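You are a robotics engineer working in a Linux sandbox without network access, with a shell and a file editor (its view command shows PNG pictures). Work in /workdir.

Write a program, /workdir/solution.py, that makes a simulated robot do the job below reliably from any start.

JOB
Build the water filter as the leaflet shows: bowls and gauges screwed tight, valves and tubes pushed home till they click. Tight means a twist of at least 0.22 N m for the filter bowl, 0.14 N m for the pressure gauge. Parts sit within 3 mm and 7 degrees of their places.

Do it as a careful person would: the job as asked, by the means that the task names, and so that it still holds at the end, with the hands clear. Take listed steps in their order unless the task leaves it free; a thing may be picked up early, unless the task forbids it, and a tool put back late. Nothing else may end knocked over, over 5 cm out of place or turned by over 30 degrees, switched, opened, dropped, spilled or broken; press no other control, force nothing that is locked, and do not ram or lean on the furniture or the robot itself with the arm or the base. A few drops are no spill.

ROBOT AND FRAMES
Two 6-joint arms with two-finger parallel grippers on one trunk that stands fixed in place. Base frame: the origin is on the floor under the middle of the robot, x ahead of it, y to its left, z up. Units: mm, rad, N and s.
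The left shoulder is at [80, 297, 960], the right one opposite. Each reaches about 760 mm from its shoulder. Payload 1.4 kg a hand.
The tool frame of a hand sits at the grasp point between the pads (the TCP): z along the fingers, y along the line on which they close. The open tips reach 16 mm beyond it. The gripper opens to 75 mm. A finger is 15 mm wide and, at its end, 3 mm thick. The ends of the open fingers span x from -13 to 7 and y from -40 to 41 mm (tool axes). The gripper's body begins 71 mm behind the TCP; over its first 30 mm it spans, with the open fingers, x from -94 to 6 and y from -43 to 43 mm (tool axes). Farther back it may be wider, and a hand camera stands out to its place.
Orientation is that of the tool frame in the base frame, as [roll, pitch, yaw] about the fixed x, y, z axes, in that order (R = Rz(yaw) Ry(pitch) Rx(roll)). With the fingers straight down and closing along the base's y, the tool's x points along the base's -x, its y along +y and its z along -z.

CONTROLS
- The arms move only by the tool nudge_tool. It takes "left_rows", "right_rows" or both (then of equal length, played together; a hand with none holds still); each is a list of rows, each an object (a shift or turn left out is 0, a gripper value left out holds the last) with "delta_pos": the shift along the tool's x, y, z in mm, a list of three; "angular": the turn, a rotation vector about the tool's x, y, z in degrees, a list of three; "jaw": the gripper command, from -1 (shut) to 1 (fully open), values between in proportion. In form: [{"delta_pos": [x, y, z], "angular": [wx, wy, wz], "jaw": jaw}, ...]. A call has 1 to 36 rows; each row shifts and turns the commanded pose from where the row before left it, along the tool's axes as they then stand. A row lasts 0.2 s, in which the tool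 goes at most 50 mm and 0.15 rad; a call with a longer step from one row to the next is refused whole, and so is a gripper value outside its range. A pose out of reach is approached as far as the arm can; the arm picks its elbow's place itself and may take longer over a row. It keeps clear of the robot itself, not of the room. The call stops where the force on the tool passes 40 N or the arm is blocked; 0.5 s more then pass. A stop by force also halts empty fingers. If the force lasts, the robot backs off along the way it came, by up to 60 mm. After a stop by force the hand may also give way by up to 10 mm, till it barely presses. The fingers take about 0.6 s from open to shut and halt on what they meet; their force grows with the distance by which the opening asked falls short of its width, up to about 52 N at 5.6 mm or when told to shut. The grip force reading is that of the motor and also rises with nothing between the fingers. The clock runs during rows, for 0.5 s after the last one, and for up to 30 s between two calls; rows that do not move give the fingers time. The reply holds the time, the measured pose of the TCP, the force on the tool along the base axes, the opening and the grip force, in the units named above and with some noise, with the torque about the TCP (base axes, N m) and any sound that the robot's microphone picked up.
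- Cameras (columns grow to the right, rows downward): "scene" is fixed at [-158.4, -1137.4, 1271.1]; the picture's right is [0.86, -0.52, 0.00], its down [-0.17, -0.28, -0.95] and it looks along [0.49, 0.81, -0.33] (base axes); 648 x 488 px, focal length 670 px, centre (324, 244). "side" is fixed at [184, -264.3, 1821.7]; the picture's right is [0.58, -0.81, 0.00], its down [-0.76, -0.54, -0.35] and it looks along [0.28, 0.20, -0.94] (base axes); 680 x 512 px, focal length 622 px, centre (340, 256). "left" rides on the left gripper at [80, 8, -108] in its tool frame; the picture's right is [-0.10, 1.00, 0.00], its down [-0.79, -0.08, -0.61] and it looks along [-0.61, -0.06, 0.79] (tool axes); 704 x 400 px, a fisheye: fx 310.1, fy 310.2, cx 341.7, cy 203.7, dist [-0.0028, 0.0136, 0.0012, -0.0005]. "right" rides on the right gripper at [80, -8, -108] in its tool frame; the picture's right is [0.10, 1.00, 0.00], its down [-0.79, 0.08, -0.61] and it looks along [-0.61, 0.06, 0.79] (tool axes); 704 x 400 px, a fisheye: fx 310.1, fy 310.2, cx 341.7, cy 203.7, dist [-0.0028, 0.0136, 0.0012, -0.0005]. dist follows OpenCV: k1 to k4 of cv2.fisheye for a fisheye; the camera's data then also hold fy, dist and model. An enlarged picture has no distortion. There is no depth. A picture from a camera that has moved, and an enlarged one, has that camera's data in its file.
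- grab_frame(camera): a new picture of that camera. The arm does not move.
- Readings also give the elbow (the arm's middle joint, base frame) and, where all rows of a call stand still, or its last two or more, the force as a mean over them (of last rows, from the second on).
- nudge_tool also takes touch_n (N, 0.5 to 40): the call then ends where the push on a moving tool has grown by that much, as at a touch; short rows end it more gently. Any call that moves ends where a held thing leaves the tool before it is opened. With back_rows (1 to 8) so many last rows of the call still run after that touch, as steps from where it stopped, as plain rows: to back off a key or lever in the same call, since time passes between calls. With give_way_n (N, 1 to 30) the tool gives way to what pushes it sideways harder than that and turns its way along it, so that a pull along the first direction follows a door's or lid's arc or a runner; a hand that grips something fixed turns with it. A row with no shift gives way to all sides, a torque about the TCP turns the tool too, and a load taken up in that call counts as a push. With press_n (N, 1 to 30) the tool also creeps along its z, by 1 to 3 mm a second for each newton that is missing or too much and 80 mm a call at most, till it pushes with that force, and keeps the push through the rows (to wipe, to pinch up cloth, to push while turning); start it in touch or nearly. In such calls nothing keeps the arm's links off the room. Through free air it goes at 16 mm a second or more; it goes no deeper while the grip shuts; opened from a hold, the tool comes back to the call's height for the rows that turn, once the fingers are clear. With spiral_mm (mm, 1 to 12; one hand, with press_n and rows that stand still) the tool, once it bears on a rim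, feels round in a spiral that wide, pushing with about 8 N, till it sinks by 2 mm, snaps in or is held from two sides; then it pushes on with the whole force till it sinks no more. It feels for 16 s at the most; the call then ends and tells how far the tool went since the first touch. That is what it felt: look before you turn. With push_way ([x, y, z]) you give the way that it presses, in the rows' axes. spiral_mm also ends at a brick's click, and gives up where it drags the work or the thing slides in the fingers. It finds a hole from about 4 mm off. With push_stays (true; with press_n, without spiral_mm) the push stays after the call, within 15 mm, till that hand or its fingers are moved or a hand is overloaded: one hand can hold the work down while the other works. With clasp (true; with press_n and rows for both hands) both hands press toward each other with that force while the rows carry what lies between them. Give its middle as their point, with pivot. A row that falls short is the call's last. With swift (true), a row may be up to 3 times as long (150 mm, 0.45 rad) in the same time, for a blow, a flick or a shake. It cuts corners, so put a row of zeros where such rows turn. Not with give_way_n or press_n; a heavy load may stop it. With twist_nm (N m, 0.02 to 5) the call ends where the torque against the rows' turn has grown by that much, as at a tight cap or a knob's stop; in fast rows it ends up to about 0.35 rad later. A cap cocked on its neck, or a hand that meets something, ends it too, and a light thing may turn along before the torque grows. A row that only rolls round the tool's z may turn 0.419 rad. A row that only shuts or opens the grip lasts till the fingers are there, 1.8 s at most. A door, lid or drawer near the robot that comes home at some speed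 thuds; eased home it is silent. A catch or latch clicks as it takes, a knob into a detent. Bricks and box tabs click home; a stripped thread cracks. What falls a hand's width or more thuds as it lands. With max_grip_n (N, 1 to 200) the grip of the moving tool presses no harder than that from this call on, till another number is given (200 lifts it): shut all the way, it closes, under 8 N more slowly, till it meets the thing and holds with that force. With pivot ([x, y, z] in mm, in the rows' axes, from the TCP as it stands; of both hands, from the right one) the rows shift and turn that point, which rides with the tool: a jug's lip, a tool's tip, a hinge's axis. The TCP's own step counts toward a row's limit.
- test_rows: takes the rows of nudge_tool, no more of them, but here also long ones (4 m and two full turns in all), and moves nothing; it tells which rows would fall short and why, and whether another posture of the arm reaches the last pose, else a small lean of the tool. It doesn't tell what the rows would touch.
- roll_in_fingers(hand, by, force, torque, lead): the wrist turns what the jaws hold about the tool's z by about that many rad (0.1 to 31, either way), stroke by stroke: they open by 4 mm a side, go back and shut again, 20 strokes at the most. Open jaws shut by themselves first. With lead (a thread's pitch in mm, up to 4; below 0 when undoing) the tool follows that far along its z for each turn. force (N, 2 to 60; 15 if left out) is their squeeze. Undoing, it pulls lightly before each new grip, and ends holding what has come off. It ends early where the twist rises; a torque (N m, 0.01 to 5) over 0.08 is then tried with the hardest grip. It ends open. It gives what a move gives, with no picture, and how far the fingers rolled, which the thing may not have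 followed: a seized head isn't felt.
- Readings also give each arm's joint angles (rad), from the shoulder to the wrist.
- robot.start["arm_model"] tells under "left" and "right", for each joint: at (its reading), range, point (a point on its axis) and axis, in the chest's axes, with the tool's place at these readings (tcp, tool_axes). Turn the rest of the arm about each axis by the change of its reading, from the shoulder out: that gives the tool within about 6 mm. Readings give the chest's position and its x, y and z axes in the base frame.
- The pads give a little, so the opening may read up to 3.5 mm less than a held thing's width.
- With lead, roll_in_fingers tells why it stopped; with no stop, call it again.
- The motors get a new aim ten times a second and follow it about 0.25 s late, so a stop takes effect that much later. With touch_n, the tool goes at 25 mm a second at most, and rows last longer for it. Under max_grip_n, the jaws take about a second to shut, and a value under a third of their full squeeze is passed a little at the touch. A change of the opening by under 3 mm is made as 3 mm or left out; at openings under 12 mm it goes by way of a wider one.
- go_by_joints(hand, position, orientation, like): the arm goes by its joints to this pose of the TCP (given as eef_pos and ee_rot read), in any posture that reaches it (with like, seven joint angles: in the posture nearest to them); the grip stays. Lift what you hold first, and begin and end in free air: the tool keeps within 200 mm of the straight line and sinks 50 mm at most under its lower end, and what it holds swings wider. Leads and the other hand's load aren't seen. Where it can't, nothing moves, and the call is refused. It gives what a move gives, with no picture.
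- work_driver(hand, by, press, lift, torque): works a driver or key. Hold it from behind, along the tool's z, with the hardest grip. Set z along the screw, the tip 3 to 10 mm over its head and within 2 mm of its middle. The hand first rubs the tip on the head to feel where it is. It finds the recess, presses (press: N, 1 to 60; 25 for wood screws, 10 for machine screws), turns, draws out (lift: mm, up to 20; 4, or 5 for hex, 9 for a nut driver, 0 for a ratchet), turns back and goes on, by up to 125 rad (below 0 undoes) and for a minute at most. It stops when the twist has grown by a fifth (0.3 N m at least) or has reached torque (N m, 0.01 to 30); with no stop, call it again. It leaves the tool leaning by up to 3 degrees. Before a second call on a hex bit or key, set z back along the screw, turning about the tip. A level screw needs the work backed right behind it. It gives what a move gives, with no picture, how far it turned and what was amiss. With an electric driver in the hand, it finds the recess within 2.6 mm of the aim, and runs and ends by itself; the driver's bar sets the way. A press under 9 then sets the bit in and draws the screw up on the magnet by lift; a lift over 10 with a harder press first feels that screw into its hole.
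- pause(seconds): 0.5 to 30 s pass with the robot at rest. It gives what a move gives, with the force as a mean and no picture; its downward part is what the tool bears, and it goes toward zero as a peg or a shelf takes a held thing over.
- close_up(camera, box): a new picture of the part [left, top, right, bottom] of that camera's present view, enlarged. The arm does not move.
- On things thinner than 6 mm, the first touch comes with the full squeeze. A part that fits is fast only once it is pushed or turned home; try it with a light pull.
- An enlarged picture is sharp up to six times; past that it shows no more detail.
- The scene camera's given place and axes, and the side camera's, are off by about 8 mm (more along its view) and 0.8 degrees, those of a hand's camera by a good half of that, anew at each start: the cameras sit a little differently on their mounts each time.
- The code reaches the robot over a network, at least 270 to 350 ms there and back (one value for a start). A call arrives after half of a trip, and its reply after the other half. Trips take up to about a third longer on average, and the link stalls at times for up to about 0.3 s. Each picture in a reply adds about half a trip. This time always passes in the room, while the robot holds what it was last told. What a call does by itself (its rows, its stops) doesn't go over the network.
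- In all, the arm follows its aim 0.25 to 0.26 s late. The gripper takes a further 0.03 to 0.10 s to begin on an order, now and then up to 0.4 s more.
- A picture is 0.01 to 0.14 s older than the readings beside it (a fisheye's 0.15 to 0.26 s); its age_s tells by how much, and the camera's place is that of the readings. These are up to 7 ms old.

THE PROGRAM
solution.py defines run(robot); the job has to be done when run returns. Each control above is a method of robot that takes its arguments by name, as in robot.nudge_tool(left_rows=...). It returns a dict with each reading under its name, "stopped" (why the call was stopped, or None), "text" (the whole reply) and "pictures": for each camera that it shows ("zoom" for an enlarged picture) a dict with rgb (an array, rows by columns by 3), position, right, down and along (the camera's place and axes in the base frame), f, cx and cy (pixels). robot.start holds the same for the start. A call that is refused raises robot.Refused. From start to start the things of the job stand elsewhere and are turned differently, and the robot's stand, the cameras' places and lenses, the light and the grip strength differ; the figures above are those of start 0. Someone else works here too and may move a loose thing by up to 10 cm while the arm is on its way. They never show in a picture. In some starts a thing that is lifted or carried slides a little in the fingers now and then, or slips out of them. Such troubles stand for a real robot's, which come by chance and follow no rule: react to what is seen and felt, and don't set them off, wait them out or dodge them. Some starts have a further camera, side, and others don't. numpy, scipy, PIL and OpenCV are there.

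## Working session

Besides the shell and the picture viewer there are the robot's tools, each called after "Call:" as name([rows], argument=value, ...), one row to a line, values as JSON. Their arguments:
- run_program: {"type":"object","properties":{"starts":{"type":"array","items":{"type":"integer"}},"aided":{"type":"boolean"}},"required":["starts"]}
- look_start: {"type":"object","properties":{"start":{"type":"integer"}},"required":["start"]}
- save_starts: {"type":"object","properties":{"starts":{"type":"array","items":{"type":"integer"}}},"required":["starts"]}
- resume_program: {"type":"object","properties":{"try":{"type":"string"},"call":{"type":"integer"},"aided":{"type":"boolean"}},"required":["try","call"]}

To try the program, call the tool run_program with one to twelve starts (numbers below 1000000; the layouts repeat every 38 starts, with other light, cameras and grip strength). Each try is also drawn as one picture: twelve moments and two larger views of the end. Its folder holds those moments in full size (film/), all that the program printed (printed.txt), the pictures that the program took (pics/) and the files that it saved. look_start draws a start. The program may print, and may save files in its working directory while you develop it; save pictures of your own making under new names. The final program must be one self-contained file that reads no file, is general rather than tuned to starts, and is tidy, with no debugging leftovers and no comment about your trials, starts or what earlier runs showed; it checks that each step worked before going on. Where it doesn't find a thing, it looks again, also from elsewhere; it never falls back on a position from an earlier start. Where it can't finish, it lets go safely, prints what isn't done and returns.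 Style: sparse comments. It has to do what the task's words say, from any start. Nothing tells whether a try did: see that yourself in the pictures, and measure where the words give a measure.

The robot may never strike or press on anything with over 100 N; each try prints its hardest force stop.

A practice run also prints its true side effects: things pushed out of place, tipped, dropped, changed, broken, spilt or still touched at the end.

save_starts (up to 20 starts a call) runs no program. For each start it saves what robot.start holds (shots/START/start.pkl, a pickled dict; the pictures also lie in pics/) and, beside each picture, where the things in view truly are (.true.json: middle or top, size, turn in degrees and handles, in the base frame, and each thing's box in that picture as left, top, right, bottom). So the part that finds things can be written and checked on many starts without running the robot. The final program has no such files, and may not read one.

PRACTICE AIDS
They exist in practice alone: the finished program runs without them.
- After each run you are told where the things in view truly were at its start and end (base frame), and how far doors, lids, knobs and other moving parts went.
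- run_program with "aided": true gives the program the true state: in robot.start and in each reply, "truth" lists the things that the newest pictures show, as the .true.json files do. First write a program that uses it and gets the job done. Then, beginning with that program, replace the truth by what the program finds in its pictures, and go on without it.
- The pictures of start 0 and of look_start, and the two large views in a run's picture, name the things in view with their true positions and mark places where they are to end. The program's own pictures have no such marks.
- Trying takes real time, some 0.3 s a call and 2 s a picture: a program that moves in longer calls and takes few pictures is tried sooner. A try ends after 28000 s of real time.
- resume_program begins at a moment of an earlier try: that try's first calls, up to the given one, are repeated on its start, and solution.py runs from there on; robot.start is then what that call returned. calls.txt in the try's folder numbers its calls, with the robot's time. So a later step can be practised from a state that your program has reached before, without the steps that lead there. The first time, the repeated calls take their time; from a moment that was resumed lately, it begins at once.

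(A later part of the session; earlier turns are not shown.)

```bash
cd /workdir/dev; cat p4_arm.py p6_plan.py
```

```text
# ---------------------------------------------------------------- one arm

BASE, OFFSET, SAG, LASH, PLAY, MOUNT = (slice(6 * k, 6 * k + 6) for k in range(6))
PLAY_SD = np.array([0.09, 0.07, 0.07, 0.12, 0.12, 0.12]) * DEG
FRICTION = np.array([0, 0.12, 0.12, 0.55, 0.42, 0.52]) * DEG
STIFFNESS = np.array([330, 250, 250, 10, 10, 10]) * 1000.0
OPEN = 75.0


def read_pose(reply, name):
    T = shift(*reply[name + '_eef_pos'])
    T[:3, :3] = Rotation.from_euler('xyz', reply[name + '_ee_rot']).as_matrix()
    return T


def picture_pose(picture):
    T = shift(*picture['position'])
    T[:3, :3] = Rotation.from_matrix(np.array([picture[k] for k in ('right', 'down', 'along')]).T).as_matrix()
    return T


class Arm:
    """Moves one arm and keeps learning, from its camera, where it truly is.

    The state x holds the error of the base, joint offsets, sag, backlash, passing play and the camera's mount.
    """

    def __init__(self, robot, name):
        self.robot, self.name, self.side = robot, name, 1 if name == 'left' else -1
        self.nominal, self.mount = shift(60, 300 * self.side, 960), camera_mount(self.side)
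        self.lens, self.balance, self.load = robot.start['pictures'][name], 1.0, None
        self.x = np.zeros(36)
        self.x[SAG], self.x[LASH] = np.array([0, 0, 0, 0.35, 0.7, 0]) * DEG, np.array([-0.1, -0.04, 0, 0, -0.04, -0.04]) * DEG
        self.P = np.diag(np.r_[50, 110, 10, np.r_[0.4, 0.4, 4, 1.5, 1.5, 1.5, 3, 3, 3, 0.02, 0.08, 0.08, 0.4, 0.6, 0.6, [0.07] * 6] * DEG,
                               PLAY_SD, 5, 5, 5, [0.6 * DEG] * 3] ** 2)
        self.q, self.lean = solve(self.nominal, read_pose(robot.start, name)), np.zeros(6)
        self.command = self.q
        self.note(robot.start)

    def note(self, reply):
        self.reply, self.gap = reply, reply[self.name + '_finger_gap']
        self.feel(read_pose(reply, self.name))

    def feel(self, T):
        q = solve(self.nominal, T)
        keep = np.ones(36)
        keep[PLAY] = np.exp(-np.minimum(abs(q - self.q), 0.15) / 0.4 - norm(q - self.q) / 0.8)
        self.x, self.P = self.x * keep, self.P * np.outer(keep, keep)
        self.P[PLAY, PLAY] += np.diag((1 - keep[PLAY] ** 2) * PLAY_SD ** 2)
        self.lean = np.clip(self.lean + (q - self.q) / (0.15 * DEG), -1, 1)
        self.q, self.torques = q, weight_torques(chain(self.nominal, q))

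    # ---- where it is

    def base(self, x):
        return motion(x[..., BASE]) @ shift(-540, 0, -740) @ self.nominal

    def bias(self, x):
        return x[..., OFFSET] + x[..., PLAY] + x[..., SAG] * self.torques + x[..., LASH] * self.lean

    def frames(self, q):
        return chain(self.base(self.x), q + self.bias(self.x))

    def joints(self, T):
        return solve(self.base(self.x), T) - self.bias(self.x)

    @property
    def T(self):
        return self.frames(self.q)[-1]

    def eye(self, x):
        return self.mount @ motion(x[..., MOUNT])

    def camera(self, x):
        return chain(self.base(x), self.q + self.bias(x))[-1] @ self.eye(x)

    def seeming(self, camera, believed, pivot, x):
        """How the scene seems moved about the pivot if the state is x, and the derivative of that."""
        d = between(shift(*pivot), believed @ inv(camera(x + 1e-5 * np.eye(37, 36, -1))) @ shift(*pivot))
        return d[0], (d[1:] - d[0]).T / 1e-5

    def doubt(self, view, pivot):
        H = self.seeming(self.camera, view.T, pivot, self.x)[1]
        return H @ self.P @ H.T

    def learn(self, view, pivot, fit, noise, camera=None):
        """Takes in a fit. Returns the share of its pose change that is put down to the noise."""
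        camera, x = camera or self.camera, self.x
        for _ in range(3):
            d, H = self.seeming(camera, view.T, pivot, x)
            K = inv(np.eye(6) + fit.info @ (H @ self.P @ H.T + noise))
            gain = K @ (fit.pull - fit.info @ (d + H @ (self.x - x)))
            x = self.x + self.P @ H.T @ gain
        P = self.P - self.P @ H.T @ K @ fit.info @ H @ self.P
        self.x, self.P, view.T = x, (P + P.T) / 2, camera(x)
        return noise @ gain

    def look(self, points):
        """An enlarged picture that holds these points."""
        p = apply(inv(self.camera(self.x)), points)
        xy = np.clip(p[:, :2] / np.maximum(p[:, 2:], 1), (-1.3, -1.7), (1.3, 0.6))
        middle = np.clip((xy.min(0) + xy.max(0)) / 2, -0.65, 0.65)
        half = np.clip(abs(xy - middle).max(), 0.2, 1.1)
        ends = middle + np.array([[-half, 0], [half, 0]])
        uv = ends * (self.lens['f'] * np.arctan(norm(ends)) / norm(ends))[:, None] + [self.lens['cx'], self.lens['cy']]
        height, width = self.lens['rgb'].shape[:2]
        row = int(np.clip(uv[:, 1].mean(), 16, height - 16))
        box = [int(max(uv[0, 0], 0)), row - 15, int(min(uv[1, 0], width)), row + 15]
        for _ in range(3):
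            # a picture is older than its readings, so the arm must have been at rest
            before, picture = self.T, self.robot.close_up(camera=self.name, box=box)['pictures']['zoom']
            self.feel(picture_pose(picture) @ inv(self.mount))
            if norm(between(before, self.T) * [1, 1, 1, 150, 150, 150]) < 0.9:
                break
        return View(picture, self.camera(self.x), self.balance)

    def own(self):
        """What of the arm shows in its pictures."""
        return [hand_body(self.gap).at(self.T)] + ([self.load[0].at(self.T @ self.load[1])] if self.load else [])

    def balls(self, q, gap=None, carried=None):
        """Centres and radii of balls that cover the forearm, the hand and what it carries."""
        F = self.frames(q)
        local = hand_balls(self.gap if gap is None else gap, self.side).copy()
        local[:, 3] += 0.025 * np.maximum(norm(local[:, :3]) - 25, 0)
        if carried:
            points = part_balls(carried[0].kind)
            local = np.vstack([local, np.c_[apply(carried[1], points[:, :3]), points[:, 3]]])
        arm = [apply(F[3], [(0, 0, 0), (0, 0, 40)]), apply(F[2], [(0, 0, z) for z in (60, 130, 190)])]
        return np.concatenate([apply(F[-1], local[:, :3]), *arm], -2), np.r_[local[:, 3], [50] * 5]

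    # ---- moving

    def play(self, path, gap=None, free=True, **options):
        """Sends joint aims as rows. Returns why the call was stopped, if it was."""
        poses = chain(self.nominal, [self.command, *path])[-1]
        steps = between(np.eye(4), inv(poses[:-1]) @ poses[1:])
        jaw = {} if gap is None else {'jaw': float(np.clip(2 * gap / OPEN - 1, -1, 1))}
        rows = [{'delta_pos': d[:3].tolist(), 'angular': (d[3:] / DEG).tolist(), **jaw} for d in steps]
        before = self.q
        for k in range(0, len(rows), 36):
            self.note(self.robot.nudge_tool(**{self.name + '_rows': rows[k:k + 36]}, **options))
            if self.reply['stopped']:
                self.command = self.q
                return self.reply['stopped']
        self.command = path[-1]
        if free:
            # the aim is only known by the lag that friction allows, and each move lands a little at random
            held = np.clip(self.command - self.q, -FRICTION, FRICTION)
            off = self.q + np.where(abs(self.q - before) > 0.3 * DEG, FRICTION * self.lean, held) - self.command
            self.command = self.command + off * max(0.5, 1 - 0.4 * DEG / (norm(off) + 1e-9))

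    def paced(self, waypoints, speed):
        """Joint aims along the waypoints, at most speed mm a row, that lead by the friction's lag."""
        path = np.vstack([np.linspace(a, b, 9)[1:] for a, b in zip([self.q, *waypoints], waypoints)])
        path = np.vstack([self.q, path])
        poses = chain(self.nominal, path)[-1]
        d = between(poses[:-1], poses[1:])
        turned = np.maximum(norm(d[:, 3:]), abs(np.diff(path, axis=0)).max(1))
        s = np.r_[0, np.cumsum(np.maximum(norm(d[:, :3]) / speed, turned / min(0.11, speed / 150)) + 1e-9)]
        ease = min(s[-1], 2.0)
        u = np.arange(int(s[-1] + ease) + 2) / int(s[-1] + ease + 1) * (s[-1] + ease)
        rate = np.minimum(np.minimum(u[1:] + u[:-1], 2 * (s[-1] + ease) - u[1:] - u[:-1]) / (2 * ease), 1)
        at = np.r_[0, np.cumsum(rate)] / rate.sum() * s[-1]
        aims = np.array([np.interp(at, s, joint) for joint in path.T]).T
        behind = aims[np.maximum(np.arange(1, len(aims)) - 3, 0)]
        return aims[1:] + FRICTION * np.tanh((aims[1:] - behind) / (0.1 * DEG))

    def follow(self, waypoints, speed=36.0, **options):
        aims = self.paced(waypoints, speed)
        return self.play([*aims, aims[-1]], **options)

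    def line(self, goal, speed=10.0, **options):
        T = self.T
        d = between(T, goal)
        count = int(norm(d[:3]) / 15 + norm(d[3:]) / 0.1) + 1
        return self.follow([self.joints(moved(T, d * (k + 1) / count)) for k in range(count)], speed, **options)

    def grip(self, force):
        self.play([self.command], 0.0, max_grip_n=force)
        self.play([self.command] * 2)

    def relax(self, gap=None):
        self.play([self.q] * 2, gap)

    def rates(self, q, point):
        """How a point (tool frame) moves and the tool turns with each joint."""
        T = self.frames(q + 1e-4 * np.eye(7, 6, -1))[-1] @ shift(*point)
        return between(T[0], T[1:]) / 1e-4

    def lead(self, q, point, force, twist=0.0):
        """How far the aims must lead the soft joints to bear down on the point and twist clockwise (N m) about it."""
        return -self.rates(q, point)[:, [2, 5]] @ [force, 1000 * twist] / STIFFNESS

    def twist(self, point):
        """The torque that holds the tool back from turning clockwise about the vertical through the point."""
        lever = -self.T[:3, :3] @ point / 1000
        return (self.reply[self.name + '_torque'] + np.cross(lever, self.reply[self.name + '_contact_force']))[2]

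    def creep(self, point, step, rows=1):
        """Shifts a point of the tool a little with the three big joints, which make small steps best."""
        J = self.rates(self.q, point)[:3, :3]
        change = np.r_[np.linalg.solve(J @ J.T + 200 * np.eye(3), J @ step), 0, 0, 0]
        return self.play([self.command + change * min(k / rows, 1) for k in range(1, rows + 2)], free=False)

    def hover(self, point, goal, tolerance):
        for _ in range(10):
            d = goal - apply(self.T, point)
            if norm(d * [1, 1, 0.6]) < tolerance:
                break
            if self.creep(point, d * max(0.5, 1 - 1.5 / norm(d))):
                raise Trouble('the hand met something')

    def settle(self, goal, tolerance, point=(0, 0, 0)):
        """Corrects until that point of the tool is within the tolerance."""
        for _ in range(4):
            d = between(self.T @ shift(*point), goal @ shift(*point))
            if norm(d[:3]) < 4 + tolerance and norm(d[3:]) < (0.6 + 0.4 * tolerance) * DEG:
                break
            if self.line(goal):
                raise Trouble('the hand met something')
        self.hover(point, apply(goal, point), tolerance)


# ---------------------------------------------------------------- choosing grasps

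STANDOFF, SPARE = 48.0, 13.0
Move = collections.namedtuple('Move', 'cost arm grip take put goal last')


class Seat:
    """Where a part is to end, and heights above that: where it enters its fitting, up to where it then
    slides freely, where it is brought in, and where it is let go."""

    def __init__(self, kind, at, z, entry, free, lift, drop=0.0):
        self.kind, self.T, self.part = kind, shift(*at, z), None
        self.entry, self.free, self.lift, self.drop = entry, free, lift, drop


def steps():
    """The leaflet's steps, in order."""
    return [[Seat(GASKET, p, DECK, 19.4, 14, 45, drop=9) for p in NECKS],
            [Seat(k, p, NECK_TOP, 15.1, 0, 30) for k, p in zip(CARTRIDGES, NECKS)],
            [Seat(BOWL, p, DECK + 6, 13.4, 8.7, 112, drop=8) for p in NECKS],
            [Seat(GAUGE, p, DECK, 10.8, 5, 26) for p in STUDS],
            [Seat(k, p, DECK + 4, 15.7, 5, 30) for k, p in zip(VALVES, STUBS)],
            [Seat(k, p, DECK + 37, 15, 5, 30) for k, p in zip(TUBES, STUBS)]]


def penalty(value, bad, good):
    return np.where(value > bad, 3 * np.maximum((good - value) / (good - bad), 0) ** 2, np.inf)


@functools.cache
def possible(kind):
    """Which grasps leave the hand clear of the part itself."""
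    free = np.zeros(kind.grasps.shape[:2], bool)
    for k, width in enumerate(kind.widths):
        poses = [(kind.grasps[k], width + 1, 0.2), (kind.grasps[k] @ shift(z=-15), width + SPARE, 1)]
        free[k] = np.all([clearance(apply(T, hand_balls(gap, 0)[:, :3]), hand_balls(gap, 0)[:, 3], [kind.at(np.eye(4))], -1e3) > least
                          for T, gap, least in poses], 0)
    return free


class Planner:
    """Finds the way of a part to its seat, by up to two rests on the bench."""

    def __init__(self, bench, part):
        self.bench, self.part, self.kind = bench, part, part.kind
        steep = np.minimum(abs(self.kind.tilts), abs(np.pi - self.kind.tilts))
        self.each = (1 + 0.3 * steep ** 2)[:, None]

    def over_bench(self, T):
        balls = hand_balls(self.kind.widths.max() + SPARE, 0)
        low = (T @ self.kind.grasps)[..., 2, :] @ np.c_[balls[:, :3], np.ones(len(balls))].T - balls[:, 3]
        return possible(self.kind) & (low.min(-1) > 1)

    def reach(self, T, allowed, lift=30.0):
        """Cost of each hand, grip and heading for the part at T, by the joints alone."""
        cost, tools = np.full((2, *allowed.shape), np.inf), T @ self.kind.grasps[allowed]
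        for side, arm in enumerate(self.bench.arms):
            margin = slack(arm.joints(tools))
            some = margin > 0.1
            for way in (shift(z=lift) @ tools[some], tools[some] @ shift(z=-STANDOFF)):
                margin[some] = np.minimum(margin[some], slack(arm.joints(way)) + 0.02)
            cost[side][allowed] = penalty(margin, 0.1, 0.45)
        return cost

    def crowding(self, T, cost, ways):
        """Adds the cost of what stands near the hand at T and after these moves (up, back)."""
        bodies = self.bench.bodies(self.part) + [WALL]
        for side, arm in enumerate(self.bench.arms):
            for width in np.unique(self.kind.widths):
                some = np.isfinite(cost[side]) & (self.kind.widths == width)[:, None]
                if some.any():
                    tools = T @ self.kind.grasps[some]
                    room = [clearance(*arm.balls(arm.joints(shift(z=up) @ tools @ shift(z=-back)), width + (SPARE if up == 0 else 0)),
                                      bodies, -4, 12) for up, back in ways]
                    cost[side][some] += penalty(np.min(room, 0), 1.5, 10)
                    if self.kind is GASKET and T[2, 3] < DECK:
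                        squashed = clearance(*arm.balls(arm.joints(tools), 35.0), bodies, -4, 12)
                        cost[side][some] += np.where(squashed > 2, 0, 12)
        return cost

    def handling(self, T, lift=30.0):
        ways = [(0, 0), (0, STANDOFF / 2), (0, STANDOFF), (lift / 2, 0), (lift, 0)]
        return self.crowding(T, self.reach(T, self.over_bench(T), lift), ways)

    def turnable(self, T):
        """Cost of holding the part at T, and for how many steps of heading a hand can turn it clockwise from there."""
        cost = self.crowding(T, self.reach(T, self.over_bench(T), 8.0), [(0, 0)])
        return cost, np.cumprod([np.roll(cost, k, -1) < 3 for k in range(1, 8)], 0).sum(0)

    def finishing(self, seat):
        cost = self.handling(shift(z=seat.drop) @ seat.T, seat.lift - seat.drop) + 1.5 * self.each
        if self.kind is GAUGE:
            span = self.turnable(seat.T)[1]
            cost += np.where(span > 1, 9 / np.maximum(span, 1), np.inf)
        return cost

    def wrench(self, T):
        """The best arm, grip, first heading and number of headings to screw the part at T."""
        span = self.turnable(T)[1]
        cost = self.handling(T, 8.0) + 2 * self.each + np.where(span > 1, 20 / np.maximum(span, 1), np.inf)
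        cost += 9 * (self.kind.widths > self.kind.widths.min())[:, None]
        side, grip, heading = best = np.unravel_index(np.argmin(cost), cost.shape)
        if np.isinf(cost[best]):
            raise Trouble('no way to turn it')
        return self.bench.arms[side], grip, heading, span[best]

    def rests(self, lying):
        """Free places to put the part down: poses, their rough costs, and the cost of using them."""
        kind, radius = self.kind, self.kind.radius if lying else self.kind.widths.max() / 2
        step = 90 if lying else 40
        x, y = grid(np.arange(BENCH_X[0] + radius + 22, 200, step), np.arange(-480, 481, step + 10))
        room = clearance(np.c_[x, y, 0 * x + 3][:, None], radius, self.bench.bodies(self.part), -1e3, 60)
        ways = [rz(a) @ rest for rest in kind.rests if rest[2, 2] < 0.5 for a in HEADINGS[::2]] if lying else [shift()]
        for way in ways:
            allowed = self.over_bench(way) if lying or kind.round else np.repeat(self.over_bench(way).any(1)[:, None], 24, 1)
            for k in np.flatnonzero(room > 16):
                T = shift(x[k], y[k]) @ way
                cost, price = self.reach(T, allowed), 1 + lying + 20 / room[k] + 8 * (kind in TUBES)
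                for j in range(0, 24, 24 if lying or kind.round else 2):
                    yield T @ rz(HEADINGS[j]), np.where(self.over_bench(way) if j == 0 else possible(kind), np.roll(cost, -j, -1), np.inf), price

    def plan(self, seat):
        """The next move, with the cost of all that remain."""
        def least(cost):
            return cost.min(-1, keepdims=True) if self.kind.round else cost

        start, end = self.handling(self.part.T), self.finishing(seat)
        poses, costs, prices, exact = [seat.T], [end], [0.0], {0}
        for wider in (None, False, True):
            for T, cost, price in self.rests(wider) if wider is not None else []:
                if np.isfinite(cost).any():
                    poses.append(T), costs.append(cost.astype(np.float32)), prices.append(price)
            table = np.array([least(c) for c in costs], np.float32)
            for _ in range(80):
                # onward[n][k]: the least cost from resting at place k, with n more moves at most
                onward = [np.r_[0, [np.inf] * (len(poses) - 1)]]
                leave = [table[0]]
                for _ in range(2):
                    onward.append(np.r_[0, (table[1:] + self.each + leave[-1]).min((1, 2, 3), initial=np.inf) + prices[1:]])
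                    leave.append((table + onward[-1][:, None, None, None]).min(0))
                here, way = least(start), []
                for n in (2, 1, 0):
                    total = here + self.each + leave[n]
                    grip = np.unravel_index(np.argmin(total), total.shape)
                    way.append((total[grip], grip, int(np.argmin(table[(slice(None), *grip)] + onward[n]))))
                    here = table[way[-1][2]]
                    if way[-1][2] == 0:
                        break
                rough = {k for *_, k in way} - exact
                if not rough or np.isinf(way[0][0]):
                    break
                for k in rough:
                    costs[k] = self.handling(poses[k])
                    table[k] = least(costs[k])
                exact |= rough
            total, (side, grip, heading), k = way[0]
            if not rough and total < least(end).min() + {None: 4.5, False: 11, True: np.inf}[wider]:
                take, put = (c[side, grip].argmin() if self.kind.round else heading for c in (start, costs[k]))
                return Move(total, self.bench.arms[side], grip, take, put, poses[k] @ rz(HEADINGS[put] - HEADINGS[take]), k == 0)
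        raise Trouble('no way to take it there')
```

```bash
cd /workdir/dev; cat p5_bench.py
```

```text
# ---------------------------------------------------------------- finding things and ways

def blobs(mask, least):
    _, _, stats, centres = cv2.connectedComponentsWithStats(mask.astype(np.uint8))
    return centres[1:][stats[1:, 4] >= least]


def corners(centre, radius):
    return centre + radius * np.vstack([np.eye(3), -np.eye(3)])


def manifold_guesses(view):
    """Poses of the manifold that three evenly spaced blue spots suggest."""
    spots, guesses = view.on_level(blobs(closeness(view.tint, PAINT['blue']) > 0.45, 6), 56.0)[:40], []
    for a, b in itertools.permutations(spots, 2):
        miss = norm(spots - (a + b) / 2).min()
        if 115 < norm(a - b) < 215 and miss < 8 and a[1] - b[1] > abs(a[0] - b[0]):
            yaw = np.arctan2(b[0] - a[0], a[1] - b[1])
            guesses.append((miss + abs(norm(a - b) - 160) / 6, shift(*(a + b)[:2] / 2) @ rz(yaw) @ shift(-NECKS[1][0])))
    return [T for _, T in sorted(guesses, key=lambda g: g[0])[:8]]


def guesses(view, kind, others, count):
    """The rest poses at which the picture's colours best suit this kind of part."""
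    new = view.unexplained(others)
    maps = {p: cv2.GaussianBlur(closeness(view.tint, PAINT[p]) * new, (0, 0), 2) for p in {probe[-1] for probe in kind.probes}}
    anything = cv2.dilate(np.max(list(maps.values()), 0), np.ones((9, 9)))
    x, y = grid(np.arange(BENCH_X[0] + 5, BENCH_X[1] - 10, 5.0), np.arange(BENCH_Y[0] + 5, BENCH_Y[1], 5.0))
    poses, scores = [], []
    for rest in kind.rests:
        middle = apply(rest, [0, 0, kind.height / 2])
        p = np.c_[x, y, 0 * x] + middle
        uv = view.pixel(p)
        keep = view.shows(uv, 10) & (norm(p - view.T[:3, 3]) < 650)
        if kind is not GASKET:
            keep &= anything[tuple(np.clip(uv, 0, view.size - 1).astype(int).T[::-1])] > 0.4
        keep[keep] = clearance(p[keep, None], 0, others, -10) > 3
        for yaw in np.arange(0, 360, 360 if rest[2, 2] > 0.5 else 10) * DEG * keep.any():
            T = rz(yaw) @ rest
            side = unit(np.cross(view.T[:3, 3] - p[keep], T[:3, 2]))
            toward, score = np.cross(T[:3, 2], side), 0
            for *at, ahead, aside, weight, paint in kind.probes:
                uv = view.pixel(p[keep] - middle + apply(T, at) + ahead * toward + aside * side)
                score += weight * view.shows(uv) * maps[paint][tuple(np.clip(uv, 0, view.size - 1).astype(int).T[::-1])]
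            best = np.argsort(-score)[:300]
            poses += list(shift(x[keep][best], y[keep][best]) @ T)
            scores += list(score[best] / sum(max(probe[-2], 0) for probe in kind.probes))
    chosen = []
    for k in np.argsort(scores)[::-1][:3000]:
        if scores[k] < 0.22 or len(chosen) == count:
            break
        here = apply(poses[k], kind.middle)
        if all(norm(apply(T, kind.middle) - here) > 0.6 * kind.radius for T in chosen):
            chosen.append(poses[k])
    return chosen


def looseness(kind, T, mm):
    """How a resting part may be off: mostly along the bench, and turned if that shows."""
    spin = 0.01 if kind.round and abs(T[2, 2]) > 0.7 else min(1.5 * mm, 10)
    return spread([mm, mm, 0.4 + mm / 15], [0.3 + mm / 15, 0.3 + mm / 15, spin])


def alike(kind, T, eye):
    """The rest poses that look much like T from the eye."""
    middle = apply(T, [0, 0, kind.height / 2])
    heading = np.arctan2(T[1, 2], T[0, 2])
    if kind is GASKET:
        return [shift(*(eye + (middle - eye) * (eye[2] - r[2, 3] - 3) / (eye[2] - middle[2]))[:2]) @ r for r in kind.rests]
    if abs(T[2, 2]) > 0.7:
        return [T] if kind.round else [T @ rz(a) for a in HEADINGS[::2]]
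    return [shift(*middle[:2]) @ rz(heading + a) @ rest for rest in kind.rests if rest[2, 2] < 0.5
            for a in (0, np.pi)[:1 + (kind is BOWL)]]


def weigh(view, body, others, prior, clear=0.5):
    """Fits a body to the picture. Returns how well it is borne out (0 to 1), and the fit."""
    fit = view.fit([body], others, body.centre, prior)
    shown, colour = view.cover(body.at(motion(fit.step, body.centre) @ body.T), others)
    return np.sqrt(fit.share * colour) * min(shown / clear, fit.count / 20, 1) - 0.005 * fit.strain, fit


class Bench:
    """What is known of the bench, and how the arms get about over it."""

    def __init__(self, robot):
        self.robot, self.rng = robot, np.random.default_rng(0)
        self.arms = [Arm(robot, 'left'), Arm(robot, 'right')]
        self.parts = [Part(k) for k in [GASKET] * 3 + [BOWL] * 3 + VALVES + TUBES + CARTRIDGES[::-1] + [GAUGE] * 2]
        self.leaflet = LEAFLET.at(shift(85))
        self.furniture = [MANIFOLD, self.leaflet]
        self.floor = 130.0

    def bodies(self, *leave):
        return self.furniture + [p for p in self.parts if p.T is not None and p not in leave]

    def obstacles(self, arm, *leave):
        other = self.arms[arm is self.arms[0]].frames(self.arms[arm is self.arms[0]].q)
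        limbs = [Body([], other[-1], [box((-125, 105), (-65, 65), (-215, 16), 'any')]),
                 Body([], other[2], [Rod(60, 0, FORE + 40, 'any')])]
        trunk = Body([], arm.base(arm.x) @ inv(arm.nominal), STAND)
        return self.bodies(*leave) + limbs + [trunk, WALL]

    # ---- ways

    def room(self, arm, q, gap=None):
        return clearance(*arm.balls(q, gap, arm.load), self.obstacles(arm), self.floor)

    def route(self, arm, goal, gap):
        """Joint waypoints to the goal that keep clear of everything."""
        ends = np.array([arm.q, goal])
        tips, tight = arm.frames(ends)[-1][:, :3, 3], self.room(arm, ends, gap) - 1.5

        def clear(a, b):
            q = np.linspace(a, b, int(abs(b - a).max() / 0.04) + 2)
            need = (tight + 0.2 * norm(arm.frames(q)[-1][:, None, :3, 3] - tips)).min(1)
            return all((self.room(arm, q[k::3], gap) >= np.minimum(need[k::3], 22)).all() for k in range(min(3, len(q))))

        if clear(*ends):
            return [goal]
        for noise in (0.08, 0.25, 0.5):
            raised = np.c_[ends[:, 0], [[-0.25, 1.35, 1.3, 0, 0]] * 2]
            vias = ends + self.rng.uniform(0.1, 1, (24, 2, 1)) * (raised - ends) * self.rng.uniform(0.3, 1, (24, 2, 6))
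            vias = np.clip(vias + self.rng.normal(0, noise, vias.shape), LOW + 0.1, HIGH - 0.1)
            near = [list(itertools.islice((v for v in sorted(vias[:, k], key=lambda v: norm(v - ends[k])) if clear(ends[k], v)), 8))
                    for k in (0, 1)]
            ways = [[a, goal] for a in near[0]] + [[arm.q, b] for b in near[1]] + [[a, b] for a in near[0] for b in near[1]]
            for a, b in sorted(ways, key=lambda w: norm(np.diff([arm.q, *w, goal], axis=0)).sum()):
                if clear(a, b):
                    return [a, b, goal]
        raise Trouble('no free way')

    def travel(self, arm, goal, gap=None):
        """Moves to joint angles; the fingers take the given opening on the way."""
        way = self.route(arm, goal, None if gap is None else max(gap, arm.gap))
        if arm.follow(way, 28.0 if arm.load else 36.0, gap=gap):
            raise Trouble('the arm met something on its way')

    def rest_pose(self, arm):
        return np.array([0.75 * arm.side, -0.3, 1.6, 1.35, 0, 0])

    def use(self, arm):
        """Takes the other arm out of the way."""
        other = self.arms[arm is self.arms[0]]
        if abs(other.q - self.rest_pose(other)).max() > 0.1:
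            self.travel(other, self.rest_pose(other))

    def face(self, arm, target, distance, whim=0.3):
        """Moves to a pose from which the camera has a free view of the target; whim makes it vary."""
        self.use(arm)
        n, rand = 500, self.rng.uniform
        out = target - arm.base(arm.x)[:3, 3]
        T = aim(np.arctan2(out[1], out[0]) + rand(-1, 1, n), rand(-0.2, 1.0, n), rand(-1.2, 1.2, n))
        sight = (T @ arm.mount @ rx(rand(0.2, 0.5, n)))[:, :3, 2]
        eyes = target - sight * distance * rand(0.9, 1.3, (n, 1))
        T[:, :3, 3] = eyes - T[:, :3, :3] @ arm.mount[:3, 3]
        q = arm.joints(T)
        cost = 2 * sight[:, 2] + 0.15 * norm(q - arm.q) + norm(eyes - target) / distance + rand(0, whim, n)
        cost[(slack(q) < 0.15) | (sight[:, 2] > -0.4)] = np.inf
        for k in np.argsort(cost)[:min(60, np.isfinite(cost).sum())]:
            if self.room(arm, q[k:k + 1], OPEN)[0] > 24 and cast(eyes[k], sight[k:k + 1], self.bodies())[0] > norm(eyes[k] - target) - 70:
                return self.travel(arm, q[k])
        raise Trouble('no place to look from')

    # ---- seeing

    def fix(self, arm, view, pivot):
        """Corrects the arm's pose by what the picture shows of the manifold."""
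        marks = [MANIFOLD] + [p for p in self.parts if p.fitted and p.kind is BOWL]
        others = [b for b in self.bodies() if b not in marks] + arm.own()
        fit = view.fit(marks, others, pivot, 2 * arm.doubt(view, pivot) + spread(1, 0.2))
        if fit.share < 0.45 or fit.count < 25:
            return False
        arm.learn(view, pivot, fit, spread(0.25, 0.08))
        return True

    def around(self, arm, part, T):
        """What may hide the part or lie behind it; a tube stands in something."""
        foot = [STUMP.at(shift(*T[:2, 3]))] if part.kind in TUBES and T[2, 2] > 0.7 and T[2, 3] > 2 else []
        return self.bodies(part) + arm.own() + foot

    def see(self, arm, view, part, poses, least=0.5, clear=0.4):
        """Takes the best of these poses for the part, if the picture bears it out."""
        best = None
        for T in poses:
            pivot, noise = apply(T, part.middle), looseness(part.kind, T, part.doubt)
            prior = 2 * arm.doubt(view, pivot) + noise + spread(1.0, 0.5)
            worth, fit = weigh(view, part.at(T), self.around(arm, part, T), prior, clear)
            if worth > least and clearance((pivot + fit.step[:3])[None, None], 0, self.bodies(part), -10)[0] > -2:
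                least, best = worth, (fit, T, pivot, noise)
        if best:
            fit, T, pivot, noise = best
            part.T = motion(arm.learn(view, pivot, fit, noise + spread(0.5, 0.5)), pivot) @ T
            part.T = self.right_way(view, part, part.T, self.around(arm, part, T))
        return best is not None

    def right_way(self, view, part, T, others):
        """Tells a valve's ends apart by its lever, which reaches farther toward the lower one."""
        if part.sure:
            return T
        ways = [T, T @ shift(z=part.kind.height) @ rx(np.pi)]
        kept, flipped = (view.agreement(part.at(way), others)[1] for way in ways)
        part.sure = abs(kept - flipped) > 8
        return ways[int(flipped > kept + 2)]

    def first_sight(self, arm):
        """Finds the manifold with this arm's camera, and the camera's colour balance."""
        view = arm.look(corners(np.zeros(3), 400))
        pixels = view.rgb[::4, ::4].reshape(-1, 3)
        bright = pixels[np.argsort(-pixels.min(1))[:len(pixels) // 25]]
        view.recolour(170 / np.median(bright, 0))
        fits = [(view.fit([MANIFOLD.at(T)], [LEAFLET.at(T @ shift(85))] + arm.own(), T[:3, 3], spread(18, 4)), T)
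                for T in manifold_guesses(view)]
        fit, T = max(fits, key=lambda f: f[0].count * f[0].share, default=(Fit(), None))
        if fit.share < 0.5 or fit.count < 40:
            return False
        step, info = between(np.eye(4), motion(fit.step, T[:3, 3]) @ T), inv(spread(4, 1))
        arm.learn(view, np.zeros(3), Fit(step, info=info, pull=info @ step), spread(1, 0.2))
        uv = view.pixel([(-40, y, DECK) for y in range(-120, 121, 8)])
        arm.balance = view.balance * 182 / np.quantile(sample(view.rgb, uv[None])[0], 0.6, 0)
        return True

    def see_fingers(self, arm, view):
        tool = copy.copy(view)
        tool.T, tool.ground = arm.eye(arm.x), 'any'
        H = arm.seeming(arm.eye, tool.T, np.zeros(3), arm.x)[1]
        fit = tool.fit([hand_body(arm.gap).at(np.eye(4))], [], np.zeros(3), 2 * H @ arm.P @ H.T + spread(0.7, 0.2))
        if fit.share > 0.5:
            arm.learn(tool, np.zeros(3), fit, spread(0.8, 1.0), arm.eye)
            view.T = arm.camera(arm.x)
        return fit.share > 0.5

    def calibrate(self, arm):
        self.use(arm)
        for heading, shoulder in [(-0.55, -0.3), (-0.3, -0.45), (-0.85, -0.4), (-0.5, 0.0), (0.0, -0.5)]:
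            self.travel(arm, np.array([heading * arm.side, shoulder, 1.35 - shoulder, 1.4, 0, 0]), OPEN)
            if self.first_sight(arm):
                break
        else:
            raise Trouble('the manifold is not to be seen')
        fixes = fingers = 0
        for _ in range(14):
            with contextlib.suppress(Trouble):
                self.face(arm, np.array([0, self.rng.uniform(-60, 60), 30]), 300, 3.0)
            view = arm.look(np.vstack([corners(np.zeros(3), 130), corners(arm.T[:3, 3], 45)]))
            fingers += self.see_fingers(arm, view)
            fixes += self.fix(arm, view, np.zeros(3))
            if fixes >= 6 and fingers >= 2:
                break
        if fixes < 4:
            raise Trouble('the manifold is not seen well enough')
        self.see_leaflet(arm, arm.look(np.array([(60, -260, 0), (60, 260, 0), (170, 0, 130)])))

    def search(self, arm, view, wanted, least):
        """Looks for these parts in a wide picture, and makes sure of each in an enlarged one."""
        eye = view.T[:3, 3]
        for kind in dict.fromkeys(p.kind for p in wanted):
            missing, found = [p for p in wanted if p.kind is kind and p.T is None], []
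            for guess in guesses(view, kind, self.bodies() + arm.own(), len(missing) + 2) if missing else []:
                for T in alike(kind, guess, eye) if kind is BOWL else [guess]:
                    pivot = apply(T, kind.middle)
                    prior = arm.doubt(view, pivot) + looseness(kind, T, 7)
                    worth, fit = weigh(view, kind.at(T), self.around(arm, missing[0], T), prior, least + 0.2)
                    unusual = 0.15 * (abs(T[2, 2] - kind.rests[0][2, 2]) > 0.5)
                    found.append((worth - unusual, least + unusual, motion(fit.step * [1, 1, 0, 0, 0, 1], pivot) @ T))
            for worth, needed, T in sorted(found, key=lambda f: -f[0]):
                if missing and worth > least - 0.1 and clearance(apply(T, [[kind.middle]]), 0, self.bodies(), -10)[0] > 1:
                    missing[0].doubt, missing[0].sure = 5.0, kind.round
                    closer = arm.look(corners(apply(T, kind.middle), 1.2 * kind.radius + 15))
                    if self.see(arm, closer, missing[0], alike(kind, T, eye), needed, least + 0.2):
                        missing.pop(0)

    def review(self, arm, view):
        """Forgets loose parts that should show plainly in the picture and do not."""
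        for part in self.parts:
            if part.T is not None and not part.fitted and norm(part.centre - view.T[:3, 3]) < 420:
                others = self.around(arm, part, part.T)
                if view.cover(part, others)[0] > 0.8:
                    prior = 2 * arm.doubt(view, part.centre) + looseness(part.kind, part.T, 5)
                    if weigh(view, part, others, prior)[0] < 0.4:
                        part.T = None

    def lost(self):
        return [p for p in self.parts if p.T is None and not any(arm.load and arm.load[0] is p for arm in self.arms)]

    def survey(self, near=None, rounds=4):
        """Looks over the bench until every part is found."""
        places = np.array([(x, y * s, 20) for s in (1, -1) for x, y in ((-120, 110), (-130, 380), (110, 390))], float)
        if near is not None:
            places = np.vstack([[*near[:2], 20], places[np.argsort(norm(places - near))]])
        for turn, place in itertools.product(range(rounds), places):
            if not self.lost():
                break
            arm = self.arms[int(place[1] < 0)]
            with contextlib.suppress(Trouble):
                self.face(arm, place, 360 - 30 * turn, 0.3 + turn)
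                view = arm.look(corners(place, 220))
                self.review(arm, view)
                self.search(arm, view, self.lost(), max(0.62 - 0.05 * turn, 0.5))

    def find_furniture(self):
        """Places the rack under the gaskets and the holder round the tubes, and finds the leaflet."""
        for body, kinds, across in ((RACK, [GASKET], 90), (HOLDER, TUBES, 0)):
            spots = [p.T[:3, 3] for p in self.parts if p.kind in kinds and p.T is not None and p.T[2, 3] > 2]
            if len(spots) > 1:
                a, b = max(itertools.combinations(spots, 2), key=lambda ends: norm(ends[0] - ends[1]))
                self.furniture.append(body.at(shift(*(a + b)[:2] / 2) @ rz(np.arctan2(b[1] - a[1], b[0] - a[0]) + across * DEG)))

    def see_leaflet(self, arm, view):
        pivot = self.leaflet.T[:3, 3]
        fit = view.fit([self.leaflet], [MANIFOLD] + arm.own(), pivot, spread([6, 20, 0.3], [0.1, 0.1, 2]))
        if fit.share > 0.5 and fit.count > 25:
            self.leaflet.T = motion(fit.step * [1, 1, 0, 0, 0, 1], pivot) @ self.leaflet.T
```

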